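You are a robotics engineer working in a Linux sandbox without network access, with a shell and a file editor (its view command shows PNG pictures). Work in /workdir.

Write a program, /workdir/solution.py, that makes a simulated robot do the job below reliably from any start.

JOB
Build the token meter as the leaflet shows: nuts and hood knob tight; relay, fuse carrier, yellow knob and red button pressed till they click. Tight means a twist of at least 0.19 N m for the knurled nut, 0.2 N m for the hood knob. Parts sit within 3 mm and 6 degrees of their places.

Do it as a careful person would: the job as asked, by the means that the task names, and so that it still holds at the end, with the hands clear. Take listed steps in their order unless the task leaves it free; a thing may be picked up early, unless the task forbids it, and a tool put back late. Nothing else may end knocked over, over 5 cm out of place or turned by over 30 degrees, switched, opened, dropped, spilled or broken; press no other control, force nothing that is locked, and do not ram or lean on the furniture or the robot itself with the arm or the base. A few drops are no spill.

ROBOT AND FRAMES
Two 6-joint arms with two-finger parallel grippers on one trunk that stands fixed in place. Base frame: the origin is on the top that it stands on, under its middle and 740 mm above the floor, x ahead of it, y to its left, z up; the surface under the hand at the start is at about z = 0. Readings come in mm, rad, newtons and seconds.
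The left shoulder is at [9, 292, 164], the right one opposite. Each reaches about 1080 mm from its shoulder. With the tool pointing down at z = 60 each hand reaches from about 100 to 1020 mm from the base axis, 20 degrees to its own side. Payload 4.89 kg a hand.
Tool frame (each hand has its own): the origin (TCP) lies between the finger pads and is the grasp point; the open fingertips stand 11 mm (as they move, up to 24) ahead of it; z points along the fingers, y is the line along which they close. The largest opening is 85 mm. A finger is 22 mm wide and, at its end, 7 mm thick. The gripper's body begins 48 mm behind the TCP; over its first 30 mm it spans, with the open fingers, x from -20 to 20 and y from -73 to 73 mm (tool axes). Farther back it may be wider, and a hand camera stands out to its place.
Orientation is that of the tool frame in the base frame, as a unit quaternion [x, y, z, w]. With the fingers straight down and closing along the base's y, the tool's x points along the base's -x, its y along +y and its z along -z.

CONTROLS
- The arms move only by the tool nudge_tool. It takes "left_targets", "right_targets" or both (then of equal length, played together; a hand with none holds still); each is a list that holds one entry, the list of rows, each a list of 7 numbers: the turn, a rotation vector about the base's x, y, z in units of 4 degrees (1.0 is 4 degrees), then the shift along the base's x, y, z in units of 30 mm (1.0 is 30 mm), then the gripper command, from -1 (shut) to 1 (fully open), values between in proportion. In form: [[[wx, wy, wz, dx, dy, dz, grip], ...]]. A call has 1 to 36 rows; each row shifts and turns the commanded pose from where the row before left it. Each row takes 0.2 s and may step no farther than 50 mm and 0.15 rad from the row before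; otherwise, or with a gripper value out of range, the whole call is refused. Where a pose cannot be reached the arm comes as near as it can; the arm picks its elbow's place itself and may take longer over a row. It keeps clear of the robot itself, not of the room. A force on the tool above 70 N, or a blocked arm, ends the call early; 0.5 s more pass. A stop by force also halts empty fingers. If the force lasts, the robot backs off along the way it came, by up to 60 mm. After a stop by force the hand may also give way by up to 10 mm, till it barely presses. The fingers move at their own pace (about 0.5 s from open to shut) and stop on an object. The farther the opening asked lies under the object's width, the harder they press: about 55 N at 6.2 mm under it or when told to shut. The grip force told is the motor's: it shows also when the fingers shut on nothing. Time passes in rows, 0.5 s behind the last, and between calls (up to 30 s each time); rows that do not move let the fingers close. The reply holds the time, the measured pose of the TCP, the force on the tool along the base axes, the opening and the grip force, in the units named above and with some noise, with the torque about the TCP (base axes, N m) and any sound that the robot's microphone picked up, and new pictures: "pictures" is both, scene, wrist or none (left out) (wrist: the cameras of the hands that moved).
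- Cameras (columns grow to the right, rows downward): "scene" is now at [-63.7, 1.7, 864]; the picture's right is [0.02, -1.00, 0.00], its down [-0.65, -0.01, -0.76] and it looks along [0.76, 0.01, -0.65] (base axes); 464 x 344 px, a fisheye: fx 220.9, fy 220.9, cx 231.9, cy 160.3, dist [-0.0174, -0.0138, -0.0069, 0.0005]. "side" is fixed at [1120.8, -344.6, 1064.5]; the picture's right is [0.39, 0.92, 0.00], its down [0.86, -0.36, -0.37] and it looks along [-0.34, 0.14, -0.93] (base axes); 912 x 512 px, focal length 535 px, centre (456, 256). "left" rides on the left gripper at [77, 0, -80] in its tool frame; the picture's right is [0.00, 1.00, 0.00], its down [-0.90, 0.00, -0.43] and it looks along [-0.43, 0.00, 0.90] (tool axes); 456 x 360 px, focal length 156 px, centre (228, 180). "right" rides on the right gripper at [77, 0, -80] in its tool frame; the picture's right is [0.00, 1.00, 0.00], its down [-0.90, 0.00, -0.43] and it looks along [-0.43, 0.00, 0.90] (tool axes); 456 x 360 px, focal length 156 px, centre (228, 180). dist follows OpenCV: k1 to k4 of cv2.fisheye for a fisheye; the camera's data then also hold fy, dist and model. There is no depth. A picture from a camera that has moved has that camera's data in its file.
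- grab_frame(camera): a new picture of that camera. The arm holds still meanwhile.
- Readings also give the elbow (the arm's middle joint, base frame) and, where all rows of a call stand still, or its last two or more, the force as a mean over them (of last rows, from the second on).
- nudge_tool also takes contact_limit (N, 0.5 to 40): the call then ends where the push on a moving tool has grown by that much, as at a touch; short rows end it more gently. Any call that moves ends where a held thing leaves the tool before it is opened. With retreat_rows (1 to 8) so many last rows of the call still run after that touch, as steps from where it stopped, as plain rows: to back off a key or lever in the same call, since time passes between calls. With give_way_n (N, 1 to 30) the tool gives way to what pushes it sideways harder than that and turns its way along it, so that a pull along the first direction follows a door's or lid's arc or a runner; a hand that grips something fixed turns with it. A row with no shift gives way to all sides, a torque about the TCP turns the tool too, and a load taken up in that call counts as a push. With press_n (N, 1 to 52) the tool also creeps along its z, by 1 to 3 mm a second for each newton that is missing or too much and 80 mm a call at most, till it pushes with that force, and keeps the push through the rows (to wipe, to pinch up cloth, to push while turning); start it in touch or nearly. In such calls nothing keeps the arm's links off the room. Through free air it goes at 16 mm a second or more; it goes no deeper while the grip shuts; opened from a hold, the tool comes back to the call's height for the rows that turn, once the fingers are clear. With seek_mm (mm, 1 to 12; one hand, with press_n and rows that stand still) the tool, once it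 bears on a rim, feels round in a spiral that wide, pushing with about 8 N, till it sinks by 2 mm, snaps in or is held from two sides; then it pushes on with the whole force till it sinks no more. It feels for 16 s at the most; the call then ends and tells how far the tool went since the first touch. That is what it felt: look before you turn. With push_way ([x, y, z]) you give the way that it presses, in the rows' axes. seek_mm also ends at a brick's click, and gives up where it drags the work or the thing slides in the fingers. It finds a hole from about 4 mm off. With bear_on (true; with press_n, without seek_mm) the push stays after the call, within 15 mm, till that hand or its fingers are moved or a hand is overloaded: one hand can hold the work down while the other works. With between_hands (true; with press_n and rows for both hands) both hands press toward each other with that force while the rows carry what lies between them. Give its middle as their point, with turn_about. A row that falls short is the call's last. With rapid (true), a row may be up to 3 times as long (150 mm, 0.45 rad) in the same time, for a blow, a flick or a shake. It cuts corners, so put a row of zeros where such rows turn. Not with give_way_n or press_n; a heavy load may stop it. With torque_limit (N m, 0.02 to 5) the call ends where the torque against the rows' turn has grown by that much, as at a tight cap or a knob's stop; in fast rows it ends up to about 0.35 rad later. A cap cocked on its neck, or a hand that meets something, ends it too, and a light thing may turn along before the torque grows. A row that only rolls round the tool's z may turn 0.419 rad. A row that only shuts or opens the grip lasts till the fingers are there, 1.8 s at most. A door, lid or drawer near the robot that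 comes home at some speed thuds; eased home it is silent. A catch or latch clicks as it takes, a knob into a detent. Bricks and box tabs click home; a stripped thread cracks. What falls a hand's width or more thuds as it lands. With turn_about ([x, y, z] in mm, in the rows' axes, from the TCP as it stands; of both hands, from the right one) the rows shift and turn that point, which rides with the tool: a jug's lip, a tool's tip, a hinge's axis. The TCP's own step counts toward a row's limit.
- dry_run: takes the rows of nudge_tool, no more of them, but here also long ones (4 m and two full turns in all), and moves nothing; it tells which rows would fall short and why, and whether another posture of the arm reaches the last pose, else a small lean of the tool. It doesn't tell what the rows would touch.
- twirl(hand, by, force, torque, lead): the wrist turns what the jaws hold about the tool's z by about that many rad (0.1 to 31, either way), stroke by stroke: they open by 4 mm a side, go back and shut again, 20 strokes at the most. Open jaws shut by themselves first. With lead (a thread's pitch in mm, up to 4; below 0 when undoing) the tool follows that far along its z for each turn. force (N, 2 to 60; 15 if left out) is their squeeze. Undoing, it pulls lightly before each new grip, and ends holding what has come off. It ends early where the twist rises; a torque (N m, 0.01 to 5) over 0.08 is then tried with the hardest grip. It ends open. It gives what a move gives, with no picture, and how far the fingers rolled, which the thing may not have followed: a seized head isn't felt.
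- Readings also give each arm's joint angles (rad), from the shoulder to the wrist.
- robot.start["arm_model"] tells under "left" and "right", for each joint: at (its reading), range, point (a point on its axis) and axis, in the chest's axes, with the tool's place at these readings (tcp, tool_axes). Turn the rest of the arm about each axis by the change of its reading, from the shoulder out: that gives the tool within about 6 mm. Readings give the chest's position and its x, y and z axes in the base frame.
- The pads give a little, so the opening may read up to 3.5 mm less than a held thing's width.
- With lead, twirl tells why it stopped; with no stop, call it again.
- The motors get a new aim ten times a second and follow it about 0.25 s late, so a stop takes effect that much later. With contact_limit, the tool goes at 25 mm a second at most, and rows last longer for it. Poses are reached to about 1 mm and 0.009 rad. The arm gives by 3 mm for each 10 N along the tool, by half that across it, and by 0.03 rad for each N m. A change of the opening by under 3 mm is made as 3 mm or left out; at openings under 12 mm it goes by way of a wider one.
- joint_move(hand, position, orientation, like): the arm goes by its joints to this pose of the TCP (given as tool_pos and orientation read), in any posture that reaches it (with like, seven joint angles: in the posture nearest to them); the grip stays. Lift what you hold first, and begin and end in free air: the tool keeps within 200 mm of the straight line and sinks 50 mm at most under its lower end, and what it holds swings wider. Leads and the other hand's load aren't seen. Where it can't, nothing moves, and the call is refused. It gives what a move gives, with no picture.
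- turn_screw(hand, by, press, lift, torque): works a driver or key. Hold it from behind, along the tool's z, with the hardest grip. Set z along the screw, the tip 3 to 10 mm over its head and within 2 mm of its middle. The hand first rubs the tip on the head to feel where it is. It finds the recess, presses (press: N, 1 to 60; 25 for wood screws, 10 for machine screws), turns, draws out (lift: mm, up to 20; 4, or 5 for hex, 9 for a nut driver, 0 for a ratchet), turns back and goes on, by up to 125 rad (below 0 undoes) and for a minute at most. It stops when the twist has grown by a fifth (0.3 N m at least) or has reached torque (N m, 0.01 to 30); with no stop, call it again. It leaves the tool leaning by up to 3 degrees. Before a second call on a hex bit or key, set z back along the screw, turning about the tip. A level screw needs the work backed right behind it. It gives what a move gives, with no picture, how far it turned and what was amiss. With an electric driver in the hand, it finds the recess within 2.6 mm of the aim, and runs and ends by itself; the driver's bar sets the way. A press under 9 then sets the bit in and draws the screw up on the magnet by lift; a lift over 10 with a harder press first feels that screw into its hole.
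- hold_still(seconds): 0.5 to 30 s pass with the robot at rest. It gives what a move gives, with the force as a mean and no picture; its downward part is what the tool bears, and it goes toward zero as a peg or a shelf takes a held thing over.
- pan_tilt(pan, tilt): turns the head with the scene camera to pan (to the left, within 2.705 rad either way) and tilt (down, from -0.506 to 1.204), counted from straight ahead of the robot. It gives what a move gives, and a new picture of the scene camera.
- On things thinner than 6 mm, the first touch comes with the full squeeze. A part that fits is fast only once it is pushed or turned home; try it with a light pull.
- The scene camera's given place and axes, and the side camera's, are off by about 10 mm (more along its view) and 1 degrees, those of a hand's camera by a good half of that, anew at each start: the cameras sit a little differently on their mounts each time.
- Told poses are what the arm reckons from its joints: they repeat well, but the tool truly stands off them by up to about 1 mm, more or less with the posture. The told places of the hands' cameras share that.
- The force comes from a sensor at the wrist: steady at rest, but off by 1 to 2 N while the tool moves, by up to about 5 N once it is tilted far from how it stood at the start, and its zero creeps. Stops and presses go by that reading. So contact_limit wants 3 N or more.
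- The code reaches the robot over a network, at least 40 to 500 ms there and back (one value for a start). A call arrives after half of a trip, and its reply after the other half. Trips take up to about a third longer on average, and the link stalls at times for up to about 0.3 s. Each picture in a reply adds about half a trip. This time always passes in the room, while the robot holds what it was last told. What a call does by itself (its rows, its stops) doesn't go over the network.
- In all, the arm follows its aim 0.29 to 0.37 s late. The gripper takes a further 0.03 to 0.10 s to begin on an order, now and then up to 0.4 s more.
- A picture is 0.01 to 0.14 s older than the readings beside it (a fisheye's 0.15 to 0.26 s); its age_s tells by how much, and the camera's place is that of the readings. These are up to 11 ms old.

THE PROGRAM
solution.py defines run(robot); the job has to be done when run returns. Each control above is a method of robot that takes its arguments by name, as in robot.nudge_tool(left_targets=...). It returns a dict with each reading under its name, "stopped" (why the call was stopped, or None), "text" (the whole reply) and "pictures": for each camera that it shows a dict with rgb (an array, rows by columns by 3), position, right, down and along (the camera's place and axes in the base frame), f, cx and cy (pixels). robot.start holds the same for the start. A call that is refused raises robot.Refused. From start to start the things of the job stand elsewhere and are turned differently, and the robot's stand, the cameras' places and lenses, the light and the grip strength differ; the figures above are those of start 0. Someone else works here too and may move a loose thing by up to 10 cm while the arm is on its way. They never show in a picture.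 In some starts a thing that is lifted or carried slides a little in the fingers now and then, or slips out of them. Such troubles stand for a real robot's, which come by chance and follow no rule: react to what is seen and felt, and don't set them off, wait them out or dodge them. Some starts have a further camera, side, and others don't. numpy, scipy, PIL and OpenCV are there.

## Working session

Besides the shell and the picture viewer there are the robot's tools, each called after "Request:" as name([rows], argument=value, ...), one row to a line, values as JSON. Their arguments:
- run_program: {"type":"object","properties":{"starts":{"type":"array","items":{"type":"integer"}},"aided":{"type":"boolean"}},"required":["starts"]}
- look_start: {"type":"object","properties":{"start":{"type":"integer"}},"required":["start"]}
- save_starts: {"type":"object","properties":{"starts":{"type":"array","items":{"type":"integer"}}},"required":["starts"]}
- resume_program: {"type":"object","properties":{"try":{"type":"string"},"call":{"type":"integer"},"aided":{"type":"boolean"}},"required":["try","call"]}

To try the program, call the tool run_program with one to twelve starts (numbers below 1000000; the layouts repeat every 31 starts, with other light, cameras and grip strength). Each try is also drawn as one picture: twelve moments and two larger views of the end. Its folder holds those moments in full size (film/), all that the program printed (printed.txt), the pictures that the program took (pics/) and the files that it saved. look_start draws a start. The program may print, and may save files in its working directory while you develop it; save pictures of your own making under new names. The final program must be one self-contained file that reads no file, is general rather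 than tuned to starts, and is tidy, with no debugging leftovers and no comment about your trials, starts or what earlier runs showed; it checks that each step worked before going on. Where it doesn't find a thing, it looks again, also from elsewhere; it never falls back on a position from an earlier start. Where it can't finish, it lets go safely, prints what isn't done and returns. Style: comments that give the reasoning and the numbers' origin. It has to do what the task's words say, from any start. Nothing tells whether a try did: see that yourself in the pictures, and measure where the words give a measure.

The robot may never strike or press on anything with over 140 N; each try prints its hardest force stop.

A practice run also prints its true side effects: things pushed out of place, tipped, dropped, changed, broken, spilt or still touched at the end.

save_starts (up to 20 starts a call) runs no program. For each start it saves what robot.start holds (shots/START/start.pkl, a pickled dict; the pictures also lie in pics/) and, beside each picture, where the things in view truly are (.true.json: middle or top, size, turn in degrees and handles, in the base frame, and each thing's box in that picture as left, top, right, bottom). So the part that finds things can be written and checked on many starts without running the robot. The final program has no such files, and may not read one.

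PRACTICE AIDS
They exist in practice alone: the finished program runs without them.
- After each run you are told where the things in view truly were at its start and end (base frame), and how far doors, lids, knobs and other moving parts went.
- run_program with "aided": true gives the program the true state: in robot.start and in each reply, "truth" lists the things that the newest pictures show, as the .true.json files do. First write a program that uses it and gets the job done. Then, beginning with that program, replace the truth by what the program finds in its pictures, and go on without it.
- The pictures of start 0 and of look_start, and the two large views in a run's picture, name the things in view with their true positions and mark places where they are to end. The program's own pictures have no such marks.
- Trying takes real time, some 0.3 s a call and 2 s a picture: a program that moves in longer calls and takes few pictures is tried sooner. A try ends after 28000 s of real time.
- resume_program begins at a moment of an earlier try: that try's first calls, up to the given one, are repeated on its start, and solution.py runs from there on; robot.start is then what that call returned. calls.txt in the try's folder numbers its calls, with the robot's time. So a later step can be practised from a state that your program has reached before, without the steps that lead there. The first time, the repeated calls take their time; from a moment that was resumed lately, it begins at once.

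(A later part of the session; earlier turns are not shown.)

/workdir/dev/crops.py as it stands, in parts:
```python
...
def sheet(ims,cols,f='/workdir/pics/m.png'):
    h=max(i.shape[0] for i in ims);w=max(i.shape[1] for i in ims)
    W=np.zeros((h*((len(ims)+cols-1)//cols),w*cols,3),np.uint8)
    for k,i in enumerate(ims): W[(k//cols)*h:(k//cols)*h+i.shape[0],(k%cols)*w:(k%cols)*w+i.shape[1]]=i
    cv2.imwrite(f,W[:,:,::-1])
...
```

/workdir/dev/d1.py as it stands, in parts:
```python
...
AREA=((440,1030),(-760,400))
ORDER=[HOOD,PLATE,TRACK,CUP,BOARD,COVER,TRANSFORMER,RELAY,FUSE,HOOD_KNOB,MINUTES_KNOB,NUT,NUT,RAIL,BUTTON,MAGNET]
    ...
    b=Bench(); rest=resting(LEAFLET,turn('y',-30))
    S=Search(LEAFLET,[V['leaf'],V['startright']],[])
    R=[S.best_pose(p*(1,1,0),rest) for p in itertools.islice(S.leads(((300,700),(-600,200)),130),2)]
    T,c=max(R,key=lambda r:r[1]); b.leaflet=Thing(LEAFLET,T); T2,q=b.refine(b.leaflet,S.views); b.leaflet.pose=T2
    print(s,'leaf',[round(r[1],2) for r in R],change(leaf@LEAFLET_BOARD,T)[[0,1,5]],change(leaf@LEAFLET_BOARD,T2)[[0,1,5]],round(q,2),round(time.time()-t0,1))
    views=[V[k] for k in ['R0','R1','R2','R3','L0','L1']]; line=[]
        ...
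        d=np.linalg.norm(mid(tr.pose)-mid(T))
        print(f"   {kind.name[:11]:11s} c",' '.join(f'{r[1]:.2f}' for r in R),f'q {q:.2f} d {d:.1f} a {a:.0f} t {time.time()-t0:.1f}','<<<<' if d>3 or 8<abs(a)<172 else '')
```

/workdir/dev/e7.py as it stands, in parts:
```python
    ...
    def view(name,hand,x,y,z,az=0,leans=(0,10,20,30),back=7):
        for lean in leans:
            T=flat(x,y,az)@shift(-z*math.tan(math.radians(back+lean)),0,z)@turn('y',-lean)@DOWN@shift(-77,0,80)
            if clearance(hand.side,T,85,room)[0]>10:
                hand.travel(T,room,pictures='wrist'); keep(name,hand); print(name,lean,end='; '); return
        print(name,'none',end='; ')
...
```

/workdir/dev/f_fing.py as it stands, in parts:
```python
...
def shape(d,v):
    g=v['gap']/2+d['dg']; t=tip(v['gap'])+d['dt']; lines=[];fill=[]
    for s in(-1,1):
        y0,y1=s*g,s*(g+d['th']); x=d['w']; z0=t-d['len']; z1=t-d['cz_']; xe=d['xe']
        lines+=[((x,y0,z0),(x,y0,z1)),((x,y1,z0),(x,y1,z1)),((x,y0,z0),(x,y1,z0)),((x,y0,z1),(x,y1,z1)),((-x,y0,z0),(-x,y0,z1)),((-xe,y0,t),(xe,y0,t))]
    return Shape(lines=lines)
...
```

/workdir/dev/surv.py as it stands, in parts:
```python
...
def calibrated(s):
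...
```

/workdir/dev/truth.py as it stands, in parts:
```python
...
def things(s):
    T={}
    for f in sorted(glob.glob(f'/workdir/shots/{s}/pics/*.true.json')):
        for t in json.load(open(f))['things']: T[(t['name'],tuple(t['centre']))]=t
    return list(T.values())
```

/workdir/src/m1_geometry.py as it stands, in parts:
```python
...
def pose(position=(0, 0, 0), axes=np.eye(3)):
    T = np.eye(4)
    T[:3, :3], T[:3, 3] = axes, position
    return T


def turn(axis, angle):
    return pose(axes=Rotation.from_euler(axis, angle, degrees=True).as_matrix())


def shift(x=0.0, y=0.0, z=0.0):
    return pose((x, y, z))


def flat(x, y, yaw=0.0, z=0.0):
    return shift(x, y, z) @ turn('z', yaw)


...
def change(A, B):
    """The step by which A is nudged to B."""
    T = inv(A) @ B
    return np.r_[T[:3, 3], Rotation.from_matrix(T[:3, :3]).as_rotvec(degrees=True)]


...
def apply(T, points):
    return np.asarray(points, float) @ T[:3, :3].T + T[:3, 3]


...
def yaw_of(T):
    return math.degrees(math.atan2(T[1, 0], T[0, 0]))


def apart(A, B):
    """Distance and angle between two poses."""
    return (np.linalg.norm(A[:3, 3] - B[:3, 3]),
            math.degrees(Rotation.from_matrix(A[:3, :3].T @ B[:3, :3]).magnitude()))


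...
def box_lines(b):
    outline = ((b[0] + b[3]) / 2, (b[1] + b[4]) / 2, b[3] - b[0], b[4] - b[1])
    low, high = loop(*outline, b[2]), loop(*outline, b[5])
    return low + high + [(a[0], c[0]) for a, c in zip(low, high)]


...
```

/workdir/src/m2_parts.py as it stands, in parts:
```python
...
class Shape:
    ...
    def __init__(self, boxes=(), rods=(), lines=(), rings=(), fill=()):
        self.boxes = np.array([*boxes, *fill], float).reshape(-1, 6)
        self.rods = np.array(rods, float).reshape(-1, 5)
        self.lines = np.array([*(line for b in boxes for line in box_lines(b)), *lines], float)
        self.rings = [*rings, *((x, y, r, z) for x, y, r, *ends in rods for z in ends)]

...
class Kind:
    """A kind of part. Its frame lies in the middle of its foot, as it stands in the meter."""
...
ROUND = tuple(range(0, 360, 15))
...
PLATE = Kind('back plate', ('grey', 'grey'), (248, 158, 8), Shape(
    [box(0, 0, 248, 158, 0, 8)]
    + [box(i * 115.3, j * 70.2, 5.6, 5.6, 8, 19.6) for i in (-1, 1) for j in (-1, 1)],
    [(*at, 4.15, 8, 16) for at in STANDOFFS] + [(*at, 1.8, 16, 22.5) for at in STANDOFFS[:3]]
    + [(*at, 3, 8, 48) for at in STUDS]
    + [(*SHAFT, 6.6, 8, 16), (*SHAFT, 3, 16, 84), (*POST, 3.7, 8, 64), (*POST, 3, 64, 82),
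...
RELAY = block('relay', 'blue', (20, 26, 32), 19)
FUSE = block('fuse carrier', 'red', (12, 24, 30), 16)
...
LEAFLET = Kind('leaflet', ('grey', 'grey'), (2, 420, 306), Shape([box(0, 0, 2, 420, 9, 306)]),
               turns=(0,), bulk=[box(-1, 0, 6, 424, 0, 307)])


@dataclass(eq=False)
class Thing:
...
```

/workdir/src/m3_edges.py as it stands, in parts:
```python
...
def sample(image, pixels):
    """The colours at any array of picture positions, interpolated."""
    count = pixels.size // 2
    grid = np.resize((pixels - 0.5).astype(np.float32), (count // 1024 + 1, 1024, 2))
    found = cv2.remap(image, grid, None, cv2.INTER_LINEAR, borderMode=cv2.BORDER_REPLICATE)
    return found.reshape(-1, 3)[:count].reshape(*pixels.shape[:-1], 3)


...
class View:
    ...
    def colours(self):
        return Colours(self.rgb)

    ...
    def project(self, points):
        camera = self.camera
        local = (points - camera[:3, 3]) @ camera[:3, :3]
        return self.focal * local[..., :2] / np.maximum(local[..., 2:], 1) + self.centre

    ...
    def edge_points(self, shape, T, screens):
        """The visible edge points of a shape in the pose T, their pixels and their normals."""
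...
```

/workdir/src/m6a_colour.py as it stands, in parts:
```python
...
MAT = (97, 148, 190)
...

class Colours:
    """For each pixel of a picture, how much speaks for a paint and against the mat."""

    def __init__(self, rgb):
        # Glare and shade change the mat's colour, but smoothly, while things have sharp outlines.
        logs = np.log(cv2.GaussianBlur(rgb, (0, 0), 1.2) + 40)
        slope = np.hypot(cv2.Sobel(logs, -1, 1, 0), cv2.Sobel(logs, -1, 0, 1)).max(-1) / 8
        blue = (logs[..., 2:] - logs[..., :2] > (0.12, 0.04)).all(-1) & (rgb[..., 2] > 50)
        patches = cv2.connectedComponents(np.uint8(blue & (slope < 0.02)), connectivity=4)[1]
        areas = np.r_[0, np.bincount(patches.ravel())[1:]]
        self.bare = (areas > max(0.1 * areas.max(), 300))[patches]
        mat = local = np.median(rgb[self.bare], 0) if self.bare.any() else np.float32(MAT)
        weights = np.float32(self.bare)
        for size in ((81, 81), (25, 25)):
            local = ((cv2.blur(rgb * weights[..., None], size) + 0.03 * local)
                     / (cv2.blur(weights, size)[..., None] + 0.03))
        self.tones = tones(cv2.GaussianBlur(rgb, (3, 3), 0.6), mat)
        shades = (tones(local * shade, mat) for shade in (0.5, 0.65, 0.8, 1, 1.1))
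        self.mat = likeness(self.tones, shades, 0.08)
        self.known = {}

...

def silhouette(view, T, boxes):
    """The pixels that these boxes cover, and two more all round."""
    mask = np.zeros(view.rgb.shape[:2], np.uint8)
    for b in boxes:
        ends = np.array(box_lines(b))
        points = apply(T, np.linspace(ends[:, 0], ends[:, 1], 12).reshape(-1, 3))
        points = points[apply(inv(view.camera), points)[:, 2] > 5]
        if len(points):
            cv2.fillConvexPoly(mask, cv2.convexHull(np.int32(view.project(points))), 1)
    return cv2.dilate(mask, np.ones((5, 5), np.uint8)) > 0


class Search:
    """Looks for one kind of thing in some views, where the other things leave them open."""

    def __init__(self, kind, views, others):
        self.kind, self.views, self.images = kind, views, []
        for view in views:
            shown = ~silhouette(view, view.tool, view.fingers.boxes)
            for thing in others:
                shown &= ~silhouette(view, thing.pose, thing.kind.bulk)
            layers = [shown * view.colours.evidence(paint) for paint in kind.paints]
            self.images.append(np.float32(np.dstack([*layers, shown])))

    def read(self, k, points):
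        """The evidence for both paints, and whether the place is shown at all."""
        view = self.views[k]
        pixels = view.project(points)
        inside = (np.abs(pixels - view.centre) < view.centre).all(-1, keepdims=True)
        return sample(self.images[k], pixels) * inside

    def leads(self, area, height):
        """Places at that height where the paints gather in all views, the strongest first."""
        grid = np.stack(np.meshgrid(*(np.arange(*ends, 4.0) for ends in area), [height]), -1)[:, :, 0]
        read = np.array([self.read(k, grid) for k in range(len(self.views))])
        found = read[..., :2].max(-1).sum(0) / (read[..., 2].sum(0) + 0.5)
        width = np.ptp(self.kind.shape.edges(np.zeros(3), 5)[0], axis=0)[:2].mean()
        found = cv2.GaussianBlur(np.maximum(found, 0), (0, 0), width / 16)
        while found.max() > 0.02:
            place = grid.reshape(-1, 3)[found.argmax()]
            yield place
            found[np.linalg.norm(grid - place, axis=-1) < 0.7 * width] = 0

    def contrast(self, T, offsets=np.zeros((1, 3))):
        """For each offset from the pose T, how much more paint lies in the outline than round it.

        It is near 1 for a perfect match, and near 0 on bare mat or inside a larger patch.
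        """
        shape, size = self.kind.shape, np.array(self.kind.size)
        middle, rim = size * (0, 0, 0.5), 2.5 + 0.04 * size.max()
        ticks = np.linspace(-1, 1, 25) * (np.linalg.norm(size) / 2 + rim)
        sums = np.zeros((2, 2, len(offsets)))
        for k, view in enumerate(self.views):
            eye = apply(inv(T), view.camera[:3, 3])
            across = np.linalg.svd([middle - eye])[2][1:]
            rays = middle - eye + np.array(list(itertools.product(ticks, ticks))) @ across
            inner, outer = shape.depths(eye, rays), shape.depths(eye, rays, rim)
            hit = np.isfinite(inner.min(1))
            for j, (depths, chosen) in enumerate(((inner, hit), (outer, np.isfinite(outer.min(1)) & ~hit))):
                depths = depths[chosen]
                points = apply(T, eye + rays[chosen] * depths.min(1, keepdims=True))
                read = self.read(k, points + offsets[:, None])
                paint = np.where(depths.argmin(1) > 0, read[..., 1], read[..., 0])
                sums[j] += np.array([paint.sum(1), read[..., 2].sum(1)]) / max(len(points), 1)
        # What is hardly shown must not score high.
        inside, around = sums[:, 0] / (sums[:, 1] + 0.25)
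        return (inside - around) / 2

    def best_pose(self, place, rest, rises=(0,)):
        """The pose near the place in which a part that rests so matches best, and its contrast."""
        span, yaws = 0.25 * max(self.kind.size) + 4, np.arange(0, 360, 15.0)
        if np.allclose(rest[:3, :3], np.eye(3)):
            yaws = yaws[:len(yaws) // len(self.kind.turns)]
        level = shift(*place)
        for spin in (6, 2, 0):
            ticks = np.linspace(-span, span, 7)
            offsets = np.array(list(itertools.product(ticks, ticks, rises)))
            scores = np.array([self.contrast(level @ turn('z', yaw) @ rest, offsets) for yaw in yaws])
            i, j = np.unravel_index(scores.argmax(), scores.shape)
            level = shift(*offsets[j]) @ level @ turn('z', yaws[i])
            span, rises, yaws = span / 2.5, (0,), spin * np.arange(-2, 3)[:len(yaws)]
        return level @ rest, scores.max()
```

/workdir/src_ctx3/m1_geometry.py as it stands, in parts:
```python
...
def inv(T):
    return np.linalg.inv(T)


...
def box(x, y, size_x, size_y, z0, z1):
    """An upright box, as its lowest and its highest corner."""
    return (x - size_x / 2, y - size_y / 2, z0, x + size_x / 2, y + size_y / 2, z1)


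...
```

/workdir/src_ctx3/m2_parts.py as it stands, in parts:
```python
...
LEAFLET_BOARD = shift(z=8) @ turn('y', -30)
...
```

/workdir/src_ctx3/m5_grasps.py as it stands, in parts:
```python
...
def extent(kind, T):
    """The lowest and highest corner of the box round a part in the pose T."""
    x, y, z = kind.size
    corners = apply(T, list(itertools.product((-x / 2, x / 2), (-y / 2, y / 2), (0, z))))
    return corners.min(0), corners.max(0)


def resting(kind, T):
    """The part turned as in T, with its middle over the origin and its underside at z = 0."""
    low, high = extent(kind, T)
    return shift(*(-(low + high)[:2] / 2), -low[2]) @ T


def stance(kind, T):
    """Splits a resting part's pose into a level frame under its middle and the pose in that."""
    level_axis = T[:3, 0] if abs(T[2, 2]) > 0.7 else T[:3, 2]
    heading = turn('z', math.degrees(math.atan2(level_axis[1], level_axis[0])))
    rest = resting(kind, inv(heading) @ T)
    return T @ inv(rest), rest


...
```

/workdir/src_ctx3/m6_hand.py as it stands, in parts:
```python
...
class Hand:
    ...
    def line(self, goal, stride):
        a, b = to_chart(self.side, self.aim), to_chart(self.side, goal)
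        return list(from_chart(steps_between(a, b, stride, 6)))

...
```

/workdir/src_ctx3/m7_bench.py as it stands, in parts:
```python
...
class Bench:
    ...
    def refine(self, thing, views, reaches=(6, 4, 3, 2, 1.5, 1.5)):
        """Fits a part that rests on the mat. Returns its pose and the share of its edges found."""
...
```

```bash
cd /workdir && python3 - <<'E'
p='src/m6a_colour.py'; s=open(p).read()
s=s.replace('''        mat = local = np.median(rgb[self.bare], 0) if self.bare.any() else np.float32(MAT)
''','''        self.table, mat = np.ones(self.bare.shape, bool), np.float32(MAT)
        if self.bare.any():
            self.table = covered(np.argwhere(self.bare)[:, ::-1], self.bare.shape, 6)
            mat = np.median(rgb[self.bare], 0)
        local = mat
''')
a=s.index('def silhouette'); b=s.index('class Search')
s=s[:a]+'''def silhouette(view, T, boxes):
    """The pixels that these boxes cover."""
    mask = np.zeros(view.rgb.shape[:2], bool)
    for b in boxes:
        ends = np.array(box_lines(b))
        points = apply(T, np.linspace(ends[:, 0], ends[:, 1], 12).reshape(-1, 3))
        points = points[apply(inv(view.camera), points)[:, 2] > 5]
        if len(points):
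            mask |= covered(view.project(points), mask.shape, 2)
    return mask


'''+s[b:]
s=s.replace('''class Colours:''','''def covered(pixels, size, margin):
    """A mask of the convex hull round these pixels."""
    mask, hull = np.zeros(size, np.uint8), cv2.convexHull(np.ascontiguousarray(pixels, np.int32))
    cv2.fillConvexPoly(mask, hull, 1)
    return cv2.polylines(mask, [hull], True, 1, 2 * margin) > 0


class Colours:''')
s=s.replace("shown = ~silhouette(view, view.tool, view.fingers.boxes)","shown = view.colours.table & ~silhouette(view, view.tool, view.fingers.boxes)")
s=s.replace("< 0.7 * width] = 0","< width / 2 + 18] = 0")
open(p,'w').write(s)
p='dev/d1.py'; s=open(p).read()
a=s.index('        print(f"   {kind.name')
s=s[:a]+'''        bad=d>4 or 8<abs(a)<172
        line.append(f"{kind.name[:4]}{kind.name[-1]} {R[0][1]*100:.0f}/{max([r[1] for r in R if apart(r[0],R[0][0])[0]>20+max(kind.size)/2],default=0)*100:.0f} q{q*100:.0f}"+(f' <<d{d:.0f} a{a:.0f}>>' if bad else ''))
    print('   ',' | '.join(line))
'''
s=s.replace("[round(r[1],2) for r in R]","np.array([r[1] for r in R])")
open(p,'w').write(s)
E
cd dev; export OMP_NUM_THREADS=1 OPENBLAS_NUM_THREADS=1; (python3 d1.py 0 1 2 3 4 5 > /tmp/a0 2>&1 & python3 d1.py 6 7 8 9 10 11 > /tmp/a1 2>&1; wait; cat /tmp/a0 /tmp/a1)
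```

```text
0 leaf [0.63 0.52] [-7.6  -5.37 -0.  ] [-3.21  0.4   0.36] 0.83 0.5
    hoodd 69/39 q80 | backe 77/0 q61 | tokek 71/59 q73 | cashp 57/34 q65 | timed 51/27 q87 | tracr 41/36 q17 <<d202 a28>> | tranr 64/33 q74 | relay 27/22 q90 | fuser 55/34 q82 | hoodb 42/26 q62 | yellb 60/44 q94 | knurt 52/51 q86 | knurt 51/26 q60 | gaugl 47/39 q69 | red n 39/0 q82 | magnt 57/10 q73
1 leaf [0.39 0.4 ] [-16.26 -17.37  -5.2 ] [-18.78  -8.82  -4.03] 0.21 0.6
    hoodd 75/53 q79 | backe 62/0 q27 | tokek 56/53 q13 <<d421 a48>> | cashp 50/0 q43 | timed 36/27 q70 | tracr 38/32 q71 | tranr 22/18 q6 <<d694 a155>> | relay 18/15 q64 | fuser 48/39 q38 <<d2 a93>> | hoodb 51/15 q61 | yellb 49/29 q79 | knurt 10/9 q13 <<d291 a0>> | knurt 16/9 q26 <<d510 a0>> | gaugl 31/30 q29 <<d503 a-26>> | red n 42/0 q53 | magnt 14/10 q23 <<d390 a0>>
2 leaf [0.52 0.53] [ -8.76 -27.13  -5.2 ] [-6.58 -9.63 -2.27] 0.43 0.4
    hoodd 76/53 q86 | backe 77/0 q71 | tokek 76/59 q73 | cashp 57/35 q60 | timed 52/25 q87 | tracr 42/33 q75 | tranr 55/32 q91 | relay 42/10 q88 | fuser 51/33 q84 | hoodb 61/21 q68 | yellb 63/40 q83 | knurt 55/25 q86 | knurt 28/25 q34 <<d295 a0>> | gaugl 53/31 q81 | red n 42/0 q69 | magnt 46/17 q70
3 leaf [0.59 0.58] [-5.52 -8.68  0.  ] [-2.75  1.45  0.08] 0.76 0.4
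    hoodd 79/56 q81 | backe 79/50 q57 | tokek 62/0 q81 | cashp 53/0 q56 | timed 46/27 q63 | tracr 44/44 q19 <<d554 a-4>> | tranr 54/34 q73 | relay 33/21 q66 | fuser 49/36 q78 | hoodb 55/36 q56 | yellb 52/40 q84 | knurt 48/41 q62 | knurt 41/19 q65 | gaugl 54/47 q37 <<d613 a106>> | red n 40/0 q60 | magnt 49/30 q57
4 leaf [0.54 0.53] [ -3.91 -21.01  -0.87] [-3.66  1.45  0.37] 0.69 0.5
    hoodd 77/35 q77 | backe 66/30 q34 | tokek 65/62 q69 | cashp 58/0 q63 | timed 48/27 q88 | tracr 35/24 q71 | tranr 54/29 q87 | relay 41/15 q74 | fuser 38/33 q71 | hoodb 56/29 q56 | yellb 60/31 q94 | knurt 43/18 q67 | knurt 30/18 q36 <<d388 a0>> | gaugl 25/21 q36 <<d514 a-58>> | red n 33/0 q70 <<d5 a0>> | magnt 46/21 q57 <<d4 a0>>
5 leaf [0.25 0.51] [-186.11    4.61 -155.02] [-184.      2.89 -153.49] 0.2 0.4
    hoodd 71/39 q61 | backe 75/53 q73 | tokek 69/35 q83 | cashp 56/31 q55 | timed 41/29 q78 | tracr 32/32 q16 <<d648 a4>> | tranr 52/31 q82 | relay 28/26 q44 <<d212 a88>> | fuser 47/36 q82 | hoodb 52/31 q55 | yellb 58/33 q89 | knurt 46/10 q67 | knurt 51/10 q81 | gaugl 45/44 q69 | red n 39/5 q63 | magnt 24/16 q22 <<d123 a0>>
6 leaf [0.6  0.26] [-0.55  4.87  0.87] [-3.38  9.28  1.46] 0.62 0.4
    hoodd 78/50 q85 | backe 74/0 q62 | tokek 73/59 q59 | cashp 66/0 q63 | timed 47/34 q73 | tracr 42/40 q75 | tranr 57/35 q68 | relay 36/8 q82 | fuser 47/38 q57 | hoodb 49/21 q68 | yellb 53/38 q69 | knurt 50/12 q77 | knurt 51/12 q58 | gaugl 47/23 q65 <<d4 a180>> | red n 40/0 q88 | magnt 13/12 q6 <<d593 a0>>
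7 leaf [0.56 0.41] [ -8.23 -15.23  -2.6 ] [-5.74 -1.23 -0.37] 0.43 0.5
    hoodd 75/38 q91 | backe 66/27 q36 | tokek 68/62 q78 | cashp 55/0 q53 | timed 32/31 q8 <<d637 a-33>> | tracr 43/33 q72 | tranr 53/30 q68 | relay 31/14 q83 | fuser 51/38 q89 | hoodb 61/26 q71 | yellb 56/25 q95 | knurt 41/8 q71 | knurt 8/8 q7 <<d125 a0>> | gaugl 39/38 q34 <<d402 a258>> | red n 40/0 q76 | magnt 50/10 q62
8 leaf [0.6  0.54] [ -2.71 -26.84   0.87] [ -3.11 -21.81   0.58] 0.35 0.4
    hoodd 75/49 q84 | backe 74/0 q33 | tokek 60/54 q50 | cashp 61/0 q47 | timed 44/30 q71 | tracr 37/34 q78 | tranr 50/35 q62 | relay 30/16 q67 | fuser 52/33 q80 | hoodb 61/22 q68 | yellb 55/28 q84 | knurt 46/43 q79 | knurt 43/34 q66 | gaugl 54/39 q83 | red n 32/0 q62 | magnt 46/24 q65
9 leaf [0.61 0.4 ] [-3.6  -6.06  0.  ] [-2.57 -0.75  0.54] 0.65 0.4
    hoodd 73/47 q73 | backe 75/0 q61 | tokek 73/56 q68 | cashp 64/0 q53 | timed 45/22 q83 | tracr 33/31 q17 <<d667 a-72>> | tranr 48/32 q90 | relay 34/22 q81 | fuser 52/37 q86 | hoodb 57/24 q47 | yellb 59/27 q85 | knurt 48/21 q61 | knurt 33/21 q40 <<d244 a0>> | gaugl 26/25 q21 <<d168 a224>> | red n 42/0 q58 | magnt 44/27 q55
10 leaf [0.4  0.47] [-197.87  -40.25 -152.42] [-199.    -40.13 -152.  ] 0.13 0.4
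    hoodd 72/52 q83 | backe 62/50 q67 | tokek 34/0 q44 <<d308 a269>> | cashp 60/0 q58 | timed 46/24 q81 | tracr 35/33 q15 <<d554 a120>> | tranr 50/30 q89 | relay 29/24 q81 | fuser 51/37 q60 | hoodb 59/28 q57 | yellb 54/31 q95 | knurt 46/45 q60 | knurt 45/32 q61 | gaugl 51/17 q91 | red n 42/6 q58 | magnt 51/23 q78
11 leaf [0.43 0.39] [-217.73   26.14  153.29] [-223.89   15.34  155.74] 0.14 0.4
    hoodd 77/57 q60 | backe 77/44 q61 | tokek 37/18 q25 <<d194 a192>> | cashp 60/13 q45 | timed 49/23 q74 | tracr 40/33 q73 | tranr 54/29 q72 | relay 34/0 q74 | fuser 44/37 q67 | hoodb 56/23 q70 | yellb 56/37 q88 | knurt 54/46 q64 | knurt 46/15 q69 | gaugl 21/19 q19 <<d430 a243>> | red n 42/0 q63 | magnt 45/18 q43
```

```bash
cd /workdir/dev && cat > d2.py <<'E'
from surv import *
ims=[]
for a in sys.argv[1:]:
    s,name=a.split(':'); H,V,W,plate,leaf=calibrated(int(s)); kind=[k for k in KIND.values() if k.name.endswith(name)][0]
    views=[V[k] for k in ['R0','R1','R2','R3','L0','L1']]
    others=[Thing(LEAFLET,leaf@LEAFLET_BOARD),Thing(PLATE,plate)]+[t for t in W if t.kind is not kind and np.prod(t.kind.size)>np.prod(kind.size)]
    S=Search(kind,views,others); L=list(itertools.islice(S.leads(((440,1030),(-760,400)),10),4))
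    for v,im in zip(views,S.images):
        o=(v.rgb*(0.35+0.65*im[...,2:])).astype(np.uint8); o[im[...,0]>0.4]=(255,0,255)
        for k,p in enumerate(L): cv2.putText(o,str(k),tuple(np.clip(v.project(p),-99,999).astype(int).tolist()),0,.5,(255,255,0),2)
        for t in W:
            if t.kind is kind: cv2.circle(o,tuple(np.clip(v.project(t.pose[:3,3]),-99,999).astype(int).tolist()),16,(0,255,0),1)
        ims.append(cv2.resize(o[:290],None,fx=.68,fy=.68,interpolation=cv2.INTER_AREA))
sheet(ims,6)
E
export OMP_NUM_THREADS=1 OPENBLAS_NUM_THREADS=1; python3 d2.py 3:cover 4:rail 9:nut 7:board 11:track 6:magnet
```

```text
(no output)
```

View /workdir/pics/m.png

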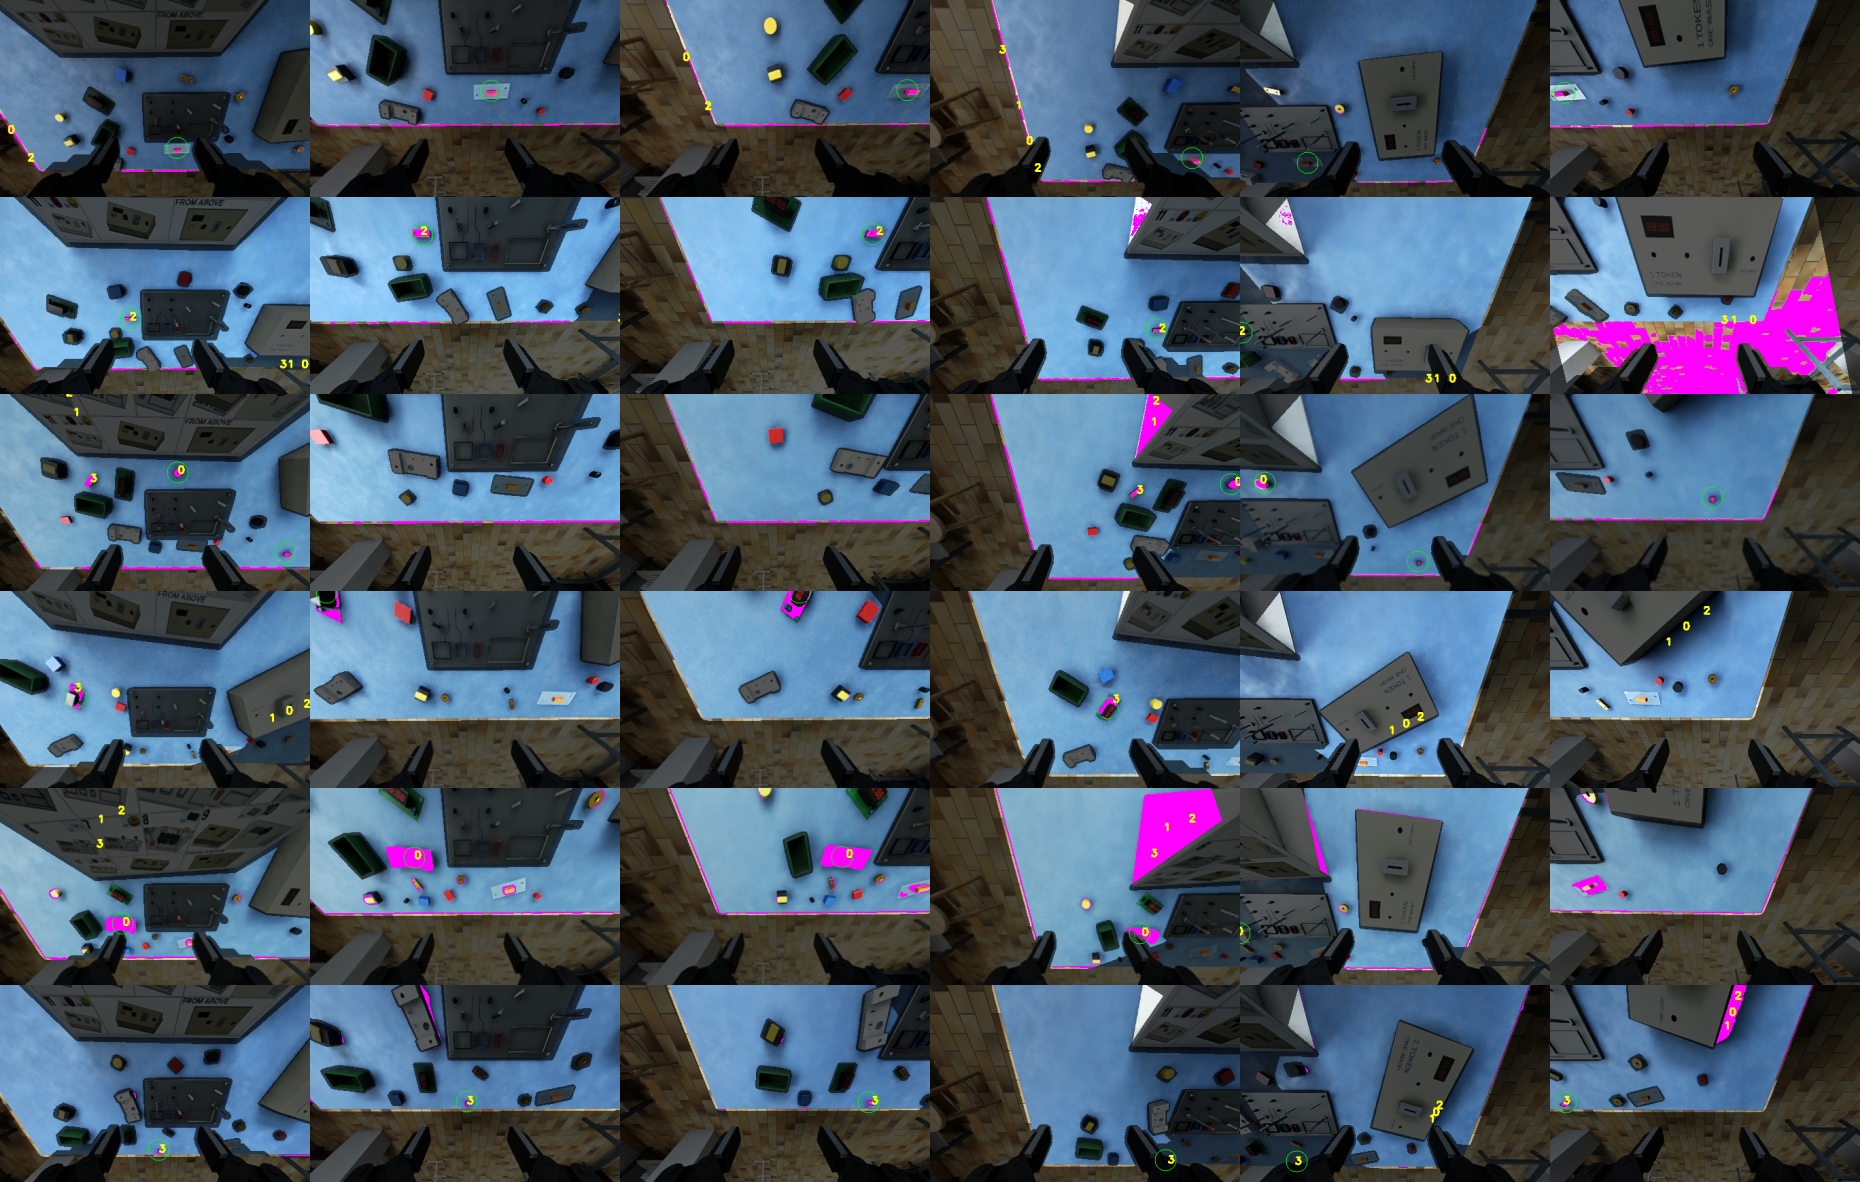

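```bash
cd /workdir && python3 - <<'E'
p='src/m6a_colour.py'; s=open(p).read()
s=s.replace("self.table = covered(np.argwhere(self.bare)[:, ::-1], self.bare.shape, 6)","self.table = covered(np.argwhere(self.bare)[:, ::-1], self.bare.shape)")
s=s.replace("def covered(pixels, size, margin):","def covered(pixels, size):")
s=s.replace('''    mask, hull = np.zeros(size, np.uint8), cv2.convexHull(np.ascontiguousarray(pixels, np.int32))
    cv2.fillConvexPoly(mask, hull, 1)
    return cv2.polylines(mask, [hull], True, 1, 2 * margin) > 0
''','''    hull = cv2.convexHull(np.ascontiguousarray(pixels, np.int32))
    return cv2.fillConvexPoly(np.zeros(size, np.uint8), hull, 1) > 0
''')
s=s.replace("mask |= covered(view.project(points), mask.shape, 2)\n    return mask","mask |= covered(view.project(points), mask.shape)\n    return cv2.dilate(np.uint8(mask), np.ones((5, 5), np.uint8)) > 0")
s=s.replace('"""The pixels that these boxes cover."""','"""The pixels that these boxes cover, and two more all round."""')
s=s.replace("    def __init__(self, rgb):\n        # Glare","    def __init__(self, rgb, fingers):\n        # Glare")
s=s.replace("patches = cv2.connectedComponents(np.uint8(blue & (slope < 0.02)), connectivity=4)[1]","smooth = np.uint8(blue & (slope < 0.02) & ~fingers)\n        patches = cv2.connectedComponents(smooth, connectivity=4)[1]")
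s=s.replace("        local = mat\n","        self.table &= ~fingers\n        local = mat\n")
s=s.replace("shown = view.colours.table & ~silhouette(view, view.tool, view.fingers.boxes)","shown = view.colours.table.copy()")
s=s.replace("ticks = np.linspace(-1, 1, 25) * (np.linalg.norm(size) / 2 + rim)","radius = np.linalg.norm(size) / 2 + rim\n        grid = np.mgrid[-radius:radius:0.6 * rim, -radius:radius:0.6 * rim].reshape(2, -1).T")
s=s.replace("rays = middle - eye + np.array(list(itertools.product(ticks, ticks))) @ across","rays = middle - eye + grid @ across")
a=s.index("    def best_pose(")
s=s[:a]+'''    def improve(self, level, rest, span, yaws, rises=(0,)):
        """The best contrast among shifts and turns of the level frame, and that frame."""
        ticks = np.linspace(-span, span, 7)
        offsets = np.array(list(itertools.product(ticks, ticks, rises)))
        scores = np.array([self.contrast(level @ turn('z', yaw) @ rest, offsets) for yaw in yaws])
        i, j = np.unravel_index(scores.argmax(), scores.shape)
        return scores[i, j], shift(*offsets[j]) @ level @ turn('z', yaws[i]), rest

    def candidates(self, area, rests, count=3):
        """The poses in which the part, resting in one of these ways, matches best."""
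        kind, rough = self.kind, []
        span = 0.25 * max(kind.size) + 4
        for rest in rests:
            yaws = np.arange(0, 360 / (len(kind.turns) if rest[2, 2] > 0.99 else 1), 15)
            for place in itertools.islice(self.leads(area, 0.6 * extent(kind, rest)[1][2]), 6):
                rough.append(self.improve(flat(*place[:2]), rest, span, yaws))
        for _, level, rest in sorted(rough, key=lambda found: -found[0])[:count]:
            for scale in (2, 4, 8):
                score, level, _ = self.improve(level, rest, span / scale, np.arange(-24, 25, 12) / scale)
            yield level @ rest, score
'''
open(p,'w').write(s)
p='src/m3_edges.py'; s=open(p).read()
s=s.replace("return Colours(self.rgb)","return Colours(self.rgb, silhouette(self, self.tool, self.fingers.boxes))"); open(p,'w').write(s)
p='src/m2_parts.py'; s=open(p).read()
s=s.replace('''bulk=[box(-1, 0, 6, 424, 0, 307)])
''','''bulk=[box(-1, 0, 6, 424, 0, 307)])
LEAFLET_FOOT = Kind('leaflet foot', (), (), None,
                    bulk=[box(-35, 0, 250, 424, 0, 6), box(-60, 0, 130, 380, 0, 110)])
'''); open(p,'w').write(s)
p='dev/d1.py'; s=open(p).read()
a=s.index("    S=Search(LEAFLET"); 
s=s[:a]+'''    def find(kind,views,others,area,rest,reaches):
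        S=Search(kind,views,others); R=[]
        for T,c in S.candidates(area,[rest]):
            level,r=stance(kind,T)
            for yaw in ((0,180) if kind.turns==(0,) and kind is not LEAFLET else (0,90) if kind in (RELAY,FUSE) else (0,)):
                T2,q=b.refine(Thing(kind,level@turn('z',yaw)@r),views,reaches); R.append((T2,S.contrast(T2)[0],q))
        return sorted(R,key=lambda r:-r[1]-r[2])
    R=find(LEAFLET,[V['leaf'],V['startright'],V['startleft']],[],((300,700),(-600,200)),rest,(6,4,3,2,1.5))
    b.leaflet=Thing(LEAFLET,R[0][0]); foot=Thing(LEAFLET_FOOT,stance(LEAFLET,R[0][0])[0])
    print(s,'leaf',np.array([r[1:] for r in R]).ravel(),change(leaf@LEAFLET_BOARD,R[0][0])[[0,1,5]],round(time.time()-t0,1))
    views=[V[k] for k in ['R0','R1','R2','R3','L0','L1']]; line=[]; t0=time.time()
    for kind in ORDER:
        rest=resting(kind,turn('y',-90)) if kind in (RELAY,FUSE) else np.eye(4)
        R=find(kind,views,[b.leaflet,foot,*b.things],AREA,rest,(3,2,1.5))
        if not R: line.append(kind.name+' NONE'); continue
        T,c,q=R[0]; b.things.append(Thing(kind,T))
        mid=lambda T:apply(T,(0,0,kind.size[2]/2))
        tr=min((t for t in W if t.kind is kind),key=lambda t:np.linalg.norm(mid(t.pose)-mid(T)))
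        a=(yaw_of(stance(kind,T)[0])-yaw_of(stance(kind,tr.pose)[0])+90)%360-90 if kind.turns!=ROUND else 0
        if kind.turns==(0,180) and kind not in (RELAY,FUSE): a=(a+90)%180-90
        d=np.linalg.norm(mid(tr.pose)-mid(T)); bad=d>4.5 or 8<abs(a) and not (kind in (RELAY,FUSE) and abs(a)>172)
        o=max([r for r in R if apart(r[0],T)[0]>20+max(kind.size)/2],key=lambda r:r[1]+r[2],default=(0,0,0))
        line.append(f"{kind.name[:4]}{kind.name[-1]} {c*100:.0f}+{q*100:.0f}/{o[1]*100:.0f}+{o[2]*100:.0f}"+(f' <<d{d:.0f} a{a:.0f}>>' if bad else ''))
    print('   ',' '.join(line),round(time.time()-t0))
'''
open(p,'w').write(s)
E
cd dev; export OMP_NUM_THREADS=1 OPENBLAS_NUM_THREADS=1; (python3 d1.py 0 1 2 3 4 5 > /tmp/a0 2>&1 & python3 d1.py 6 7 8 9 10 11 > /tmp/a1 2>&1; wait; cat /tmp/a0 /tmp/a1)
```

```text
0 leaf [0.58 0.68 0.54 0.32 0.47 0.34] [-3.47  0.39  0.36] 3.2
    hoodd 69+80/38+26 backe 77+64/0+0 tokek 69+86/0+0 cashp 56+62/0+0 timed 51+87/25+10 tracr 40+71/0+0 tranr 62+74/33+27 relay 27+90/0+0 fuser 55+83/23+32 hoodb 42+61/25+29 yellb 59+94/43+61 knurt 50+92/48+55 knurt 48+55/32+45 gaugl 47+68/0+0 red n 37+87/0+0 magnt 57+73/10+10 46
1 leaf [0.37 0.22 0.34 0.18 0.17 0.11] [-17.67 -37.02  -3.9 ] 3.5
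    hoodd 75+79/53+19 backe 62+53/0+0 tokek 54+55/44+14 cashp 45+45/0+0 timed 36+69/25+8 tracr 36+72/0+0 tranr 37+52/25+19 relay 15+65/11+13 fuser 47+74/32+35 hoodb 51+64/18+21 yellb 48+76/28+43 knurt 44+70/38+70 knurt 38+70/29+33 gaugl 45+71/31+31 red n 42+51/0+0 magnt 45+48/15+13 50
2 leaf [0.42 0.25 0.45 0.22 0.36 0.2 ] [-9.01 46.88 -3.92] 4.0
    hoodd 76+86/0+0 backe 78+71/0+0 tokek 75+83/53+35 cashp 56+62/35+29 timed 51+87/0+0 tracr 41+78/0+0 tranr 52+91/32+20 relay 40+89/10+14 fuser 50+82/26+38 hoodb 62+67/26+42 yellb 63+84/37+42 knurt 54+87/44+73 knurt 44+73/34+42 gaugl 54+78/18+44 red n 41+72/0+0 magnt 49+66/24+42 52
3 leaf [0.53 0.73 0.53 0.72 0.46 0.18] [-3.03  2.32  0.19] 4.3
    hoodd 79+81/55+27 backe 78+57/51+18 tokek 69+81/0+0 cashp 51+56/0+0 timed 47+76/21+13 tracr 26+55/0+0 tranr 53+73/34+18 relay 31+67/0+0 fuser 49+76/29+36 hoodb 52+55/34+15 yellb 50+85/38+60 knurt 46+65/40+64 knurt 40+64/31+30 gaugl 41+68/0+0 red n 41+60/0+0 magnt 49+61/25+26 46
4 leaf [0.52 0.45 0.48 0.26 0.52 0.15] [-3.97 18.22  1.2 ] 3.6
    hoodd 77+77/0+0 backe 65+65/0+0 tokek 70+69/41+35 cashp 58+65/0+0 timed 48+88/26+24 tracr 34+71/0+0 tranr 53+87/28+24 relay 40+74/15+22 fuser 29+83/41+71 <<d537 a130>> hoodb 56+52/20+37 yellb 61+94/30+54 knurt 38+64/32+64 knurt 32+64/29+42 gaugl 53+84/26+25 red n 28+35/0+0 <<d540 a0>> magnt 42+52/17+50 48
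5 leaf [0.5  0.64 0.5  0.64 0.27 0.22] [-3.43  1.37 -0.14] 3.3
    hoodd 72+62/0+0 backe 76+74/0+0 tokek 68+83/0+0 cashp 55+55/0+0 timed 42+87/29+8 tracr 34+79/0+0 tranr 51+83/28+23 relay 22+84/0+0 fuser 46+82/27+39 hoodb 52+57/28+31 yellb 57+90/33+54 knurt 51+83/45+65 knurt 45+65/29+51 gaugl 44+69/0+0 red n 37+63/0+0 magnt 51+81/22+22 46
6 leaf [0.53 0.66 0.53 0.38 0.53 0.38] [-3.72  0.88  0.33] 2.5
    hoodd 78+85/0+0 backe 75+62/0+0 tokek 73+69/0+0 cashp 66+64/0+0 timed 46+73/33+2 tracr 38+75/0+0 tranr 57+68/28+22 relay 36+82/0+0 fuser 44+60/29+40 hoodb 49+68/29+38 yellb 52+68/36+46 knurt 50+74/50+62 knurt 50+62/27+33 gaugl 44+66/0+0 red n 40+88/0+0 magnt 47+61/28+16 45
7 leaf [0.53 0.24 0.42 0.14 0.43 0.11] [-12.12  57.1   -3.68] 3.5
    hoodd 75+91/0+0 backe 65+69/0+0 tokek 67+78/49+32 cashp 54+52/0+0 timed 44+78/26+12 tracr 42+72/0+0 tranr 53+67/27+25 relay 30+80/12+19 fuser 49+88/27+33 hoodb 62+72/25+11 yellb 55+94/27+53 knurt 39+70/8+8 knurt 44+85/8+8 gaugl 41+74/18+33 red n 41+75/0+0 magnt 20+26/14+3 <<d226 a0>> 52
8 leaf [0.41 0.37 0.46 0.27 0.45 0.24] [-5.49 21.91  0.59] 3.9
    hoodd 76+84/48+21 backe 74+65/0+0 tokek 58+59/41+31 cashp 60+49/0+0 timed 43+71/28+20 tracr 38+78/0+0 tranr 50+63/27+21 relay 27+65/14+17 fuser 48+76/26+34 hoodb 62+69/16+28 yellb 54+81/28+42 knurt 46+83/41+66 knurt 41+66/32+52 gaugl 47+83/31+34 red n 33+57/0+0 magnt 44+63/19+19 51
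9 leaf [0.56 0.39 0.56 0.3  0.4  0.32] [-2.99 12.81  1.57] 3.5
    hoodd 73+73/47+30 backe 76+62/0+0 tokek 73+80/0+0 cashp 63+61/0+0 timed 45+82/21+27 tracr 31+37/0+0 <<d3 a9>> tranr 47+89/28+16 relay 32+81/0+0 fuser 53+86/32+34 hoodb 58+47/30+21 yellb 59+85/32+44 knurt 48+66/35+49 knurt 35+49/31+46 gaugl 54+84/35+37 red n 42+60/0+0 magnt 45+56/27+14 50
10 leaf [0.55 0.6  0.56 0.3  0.43 0.4 ] [-3.28  2.19  0.34] 3.5
    hoodd 73+83/0+0 backe 60+68/0+0 tokek 70+65/0+0 cashp 57+59/0+0 timed 45+81/24+20 tracr 32+80/0+0 tranr 50+89/27+25 relay 29+81/0+0 fuser 48+60/32+37 hoodb 58+58/27+23 yellb 54+97/31+60 knurt 43+64/46+58 knurt 46+58/30+47 gaugl 50+88/0+0 red n 42+61/0+0 magnt 52+73/26+14 48
11 leaf [0.44 0.18 0.44 0.17 0.31 0.14] [-35.98  87.12  -1.95] 3.7
    hoodd 77+81/57+30 backe 77+60/50+20 tokek 68+78/43+10 cashp 59+47/35+24 timed 49+75/23+21 tracr 42+73/0+0 tranr 53+71/29+16 relay 32+73/0+0 fuser 44+70/29+34 hoodb 57+70/14+16 yellb 55+84/35+42 knurt 55+65/44+67 knurt 44+67/15+19 gaugl 47+72/28+24 red n 42+59/0+0 magnt 46+47/17+7 47
```

```bash
cd /workdir/dev && cat > d3.py <<'E'
from surv import *
ims=[]
for s in map(int,sys.argv[1:]):
    H,V,W,plate,leaf=calibrated(s); views=[V['leaf'],V['startright'],V['startleft']]
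    S=Search(LEAFLET,views,[]); rest=resting(LEAFLET,turn('y',-30)); C=list(S.candidates(((300,700),(-600,200)),[rest])); print(s,[round(c,2) for T,c in C],S.contrast(leaf@LEAFLET_BOARD))
    for v,im in zip(views,S.images):
        o=(v.rgb*(0.5+0.5*im[...,2:])).astype(np.uint8); o[im[...,0]>0.4]//=np.uint8((1,2,1))
        for T,c in ((C[0][0],(255,255,0)),(leaf@LEAFLET_BOARD,(0,255,0))):
            for p in v.edge_points(LEAFLET.shape,T,[])[1]: cv2.circle(o,tuple(p.astype(int).tolist()),1,c,-1)
        ims.append(o[:280])
sheet(ims,3)
E
export OMP_NUM_THREADS=1 OPENBLAS_NUM_THREADS=1; python3 d3.py 1 7 11
```

```text
1 [np.float64(0.36), np.float64(0.41), np.float64(0.16)] [0.28]
7 [np.float64(0.53), np.float64(0.43), np.float64(0.43)] [0.4]
11 [np.float64(0.45), np.float64(0.45), np.float64(0.32)] [0.21]
```

View /workdir/pics/m.png

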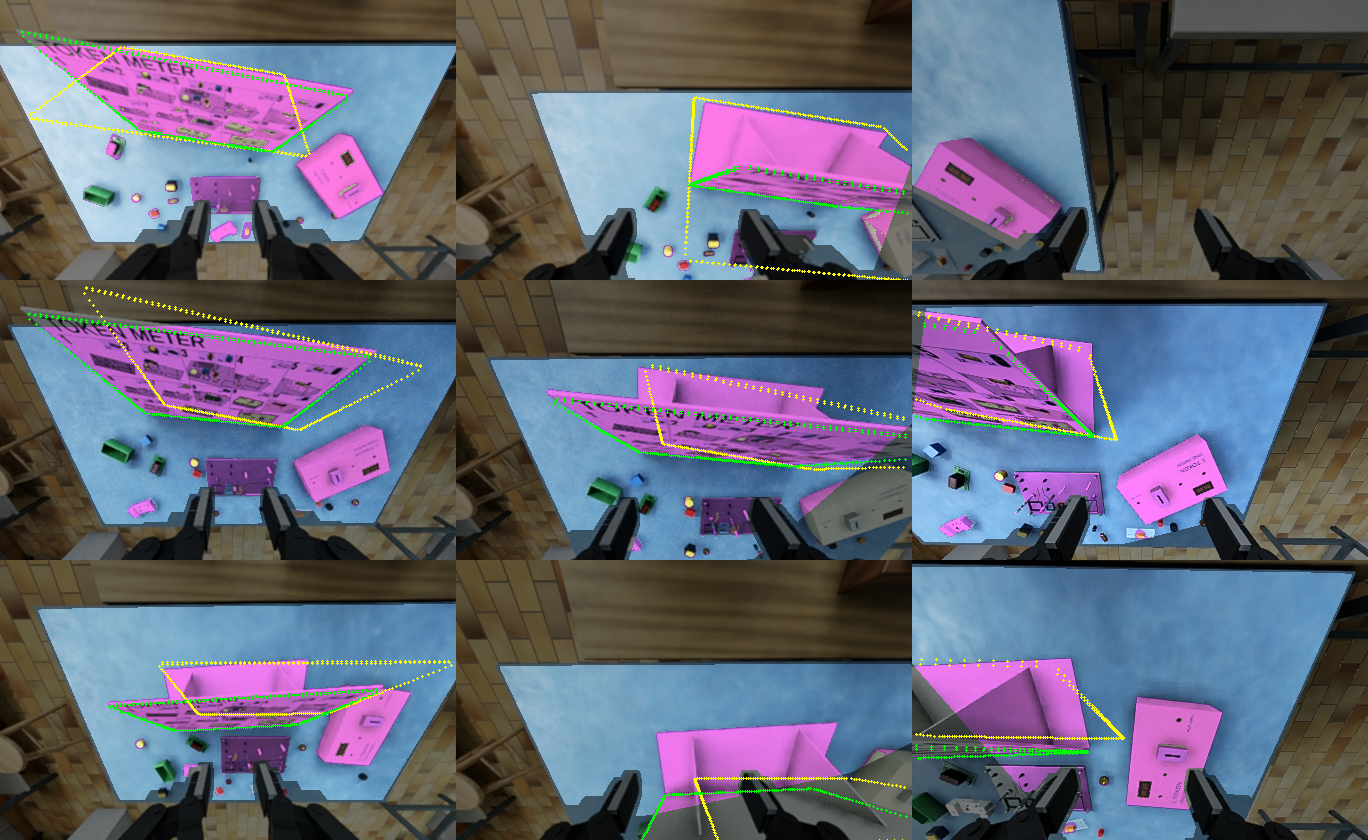

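```bash
cd /workdir/dev && cat > d4.py <<'E'
from surv import *
ims=[]
for s,k in ((11,'startright'),(11,'leaf'),(11,'startleft'),(1,'startright')):
    H,V,W,plate,leaf=calibrated(s); v=V[k]; L=leaf@shift(-3.2,0,0)
    y,x=np.meshgrid(np.arange(-260,260,.6),np.arange(-260,40,.6)); P=apply(L,np.stack([x,y,0*x+4],-1))
    im=gam(sample(v.rgb,v.project(P)).astype(np.uint8)).copy()
    for a in range(-250,41,10):
        for b in range(-250,251,10): cv2.circle(im,(int((b+260)/.6),int((a+260)/.6)),2 if a%50==0 and b%50==0 else 0,(255,0,0),-1)
    ims.append(im)
sheet(ims,2)
E
export OMP_NUM_THREADS=1 OPENBLAS_NUM_THREADS=1; python3 d4.py
```

```text
(no output)
```

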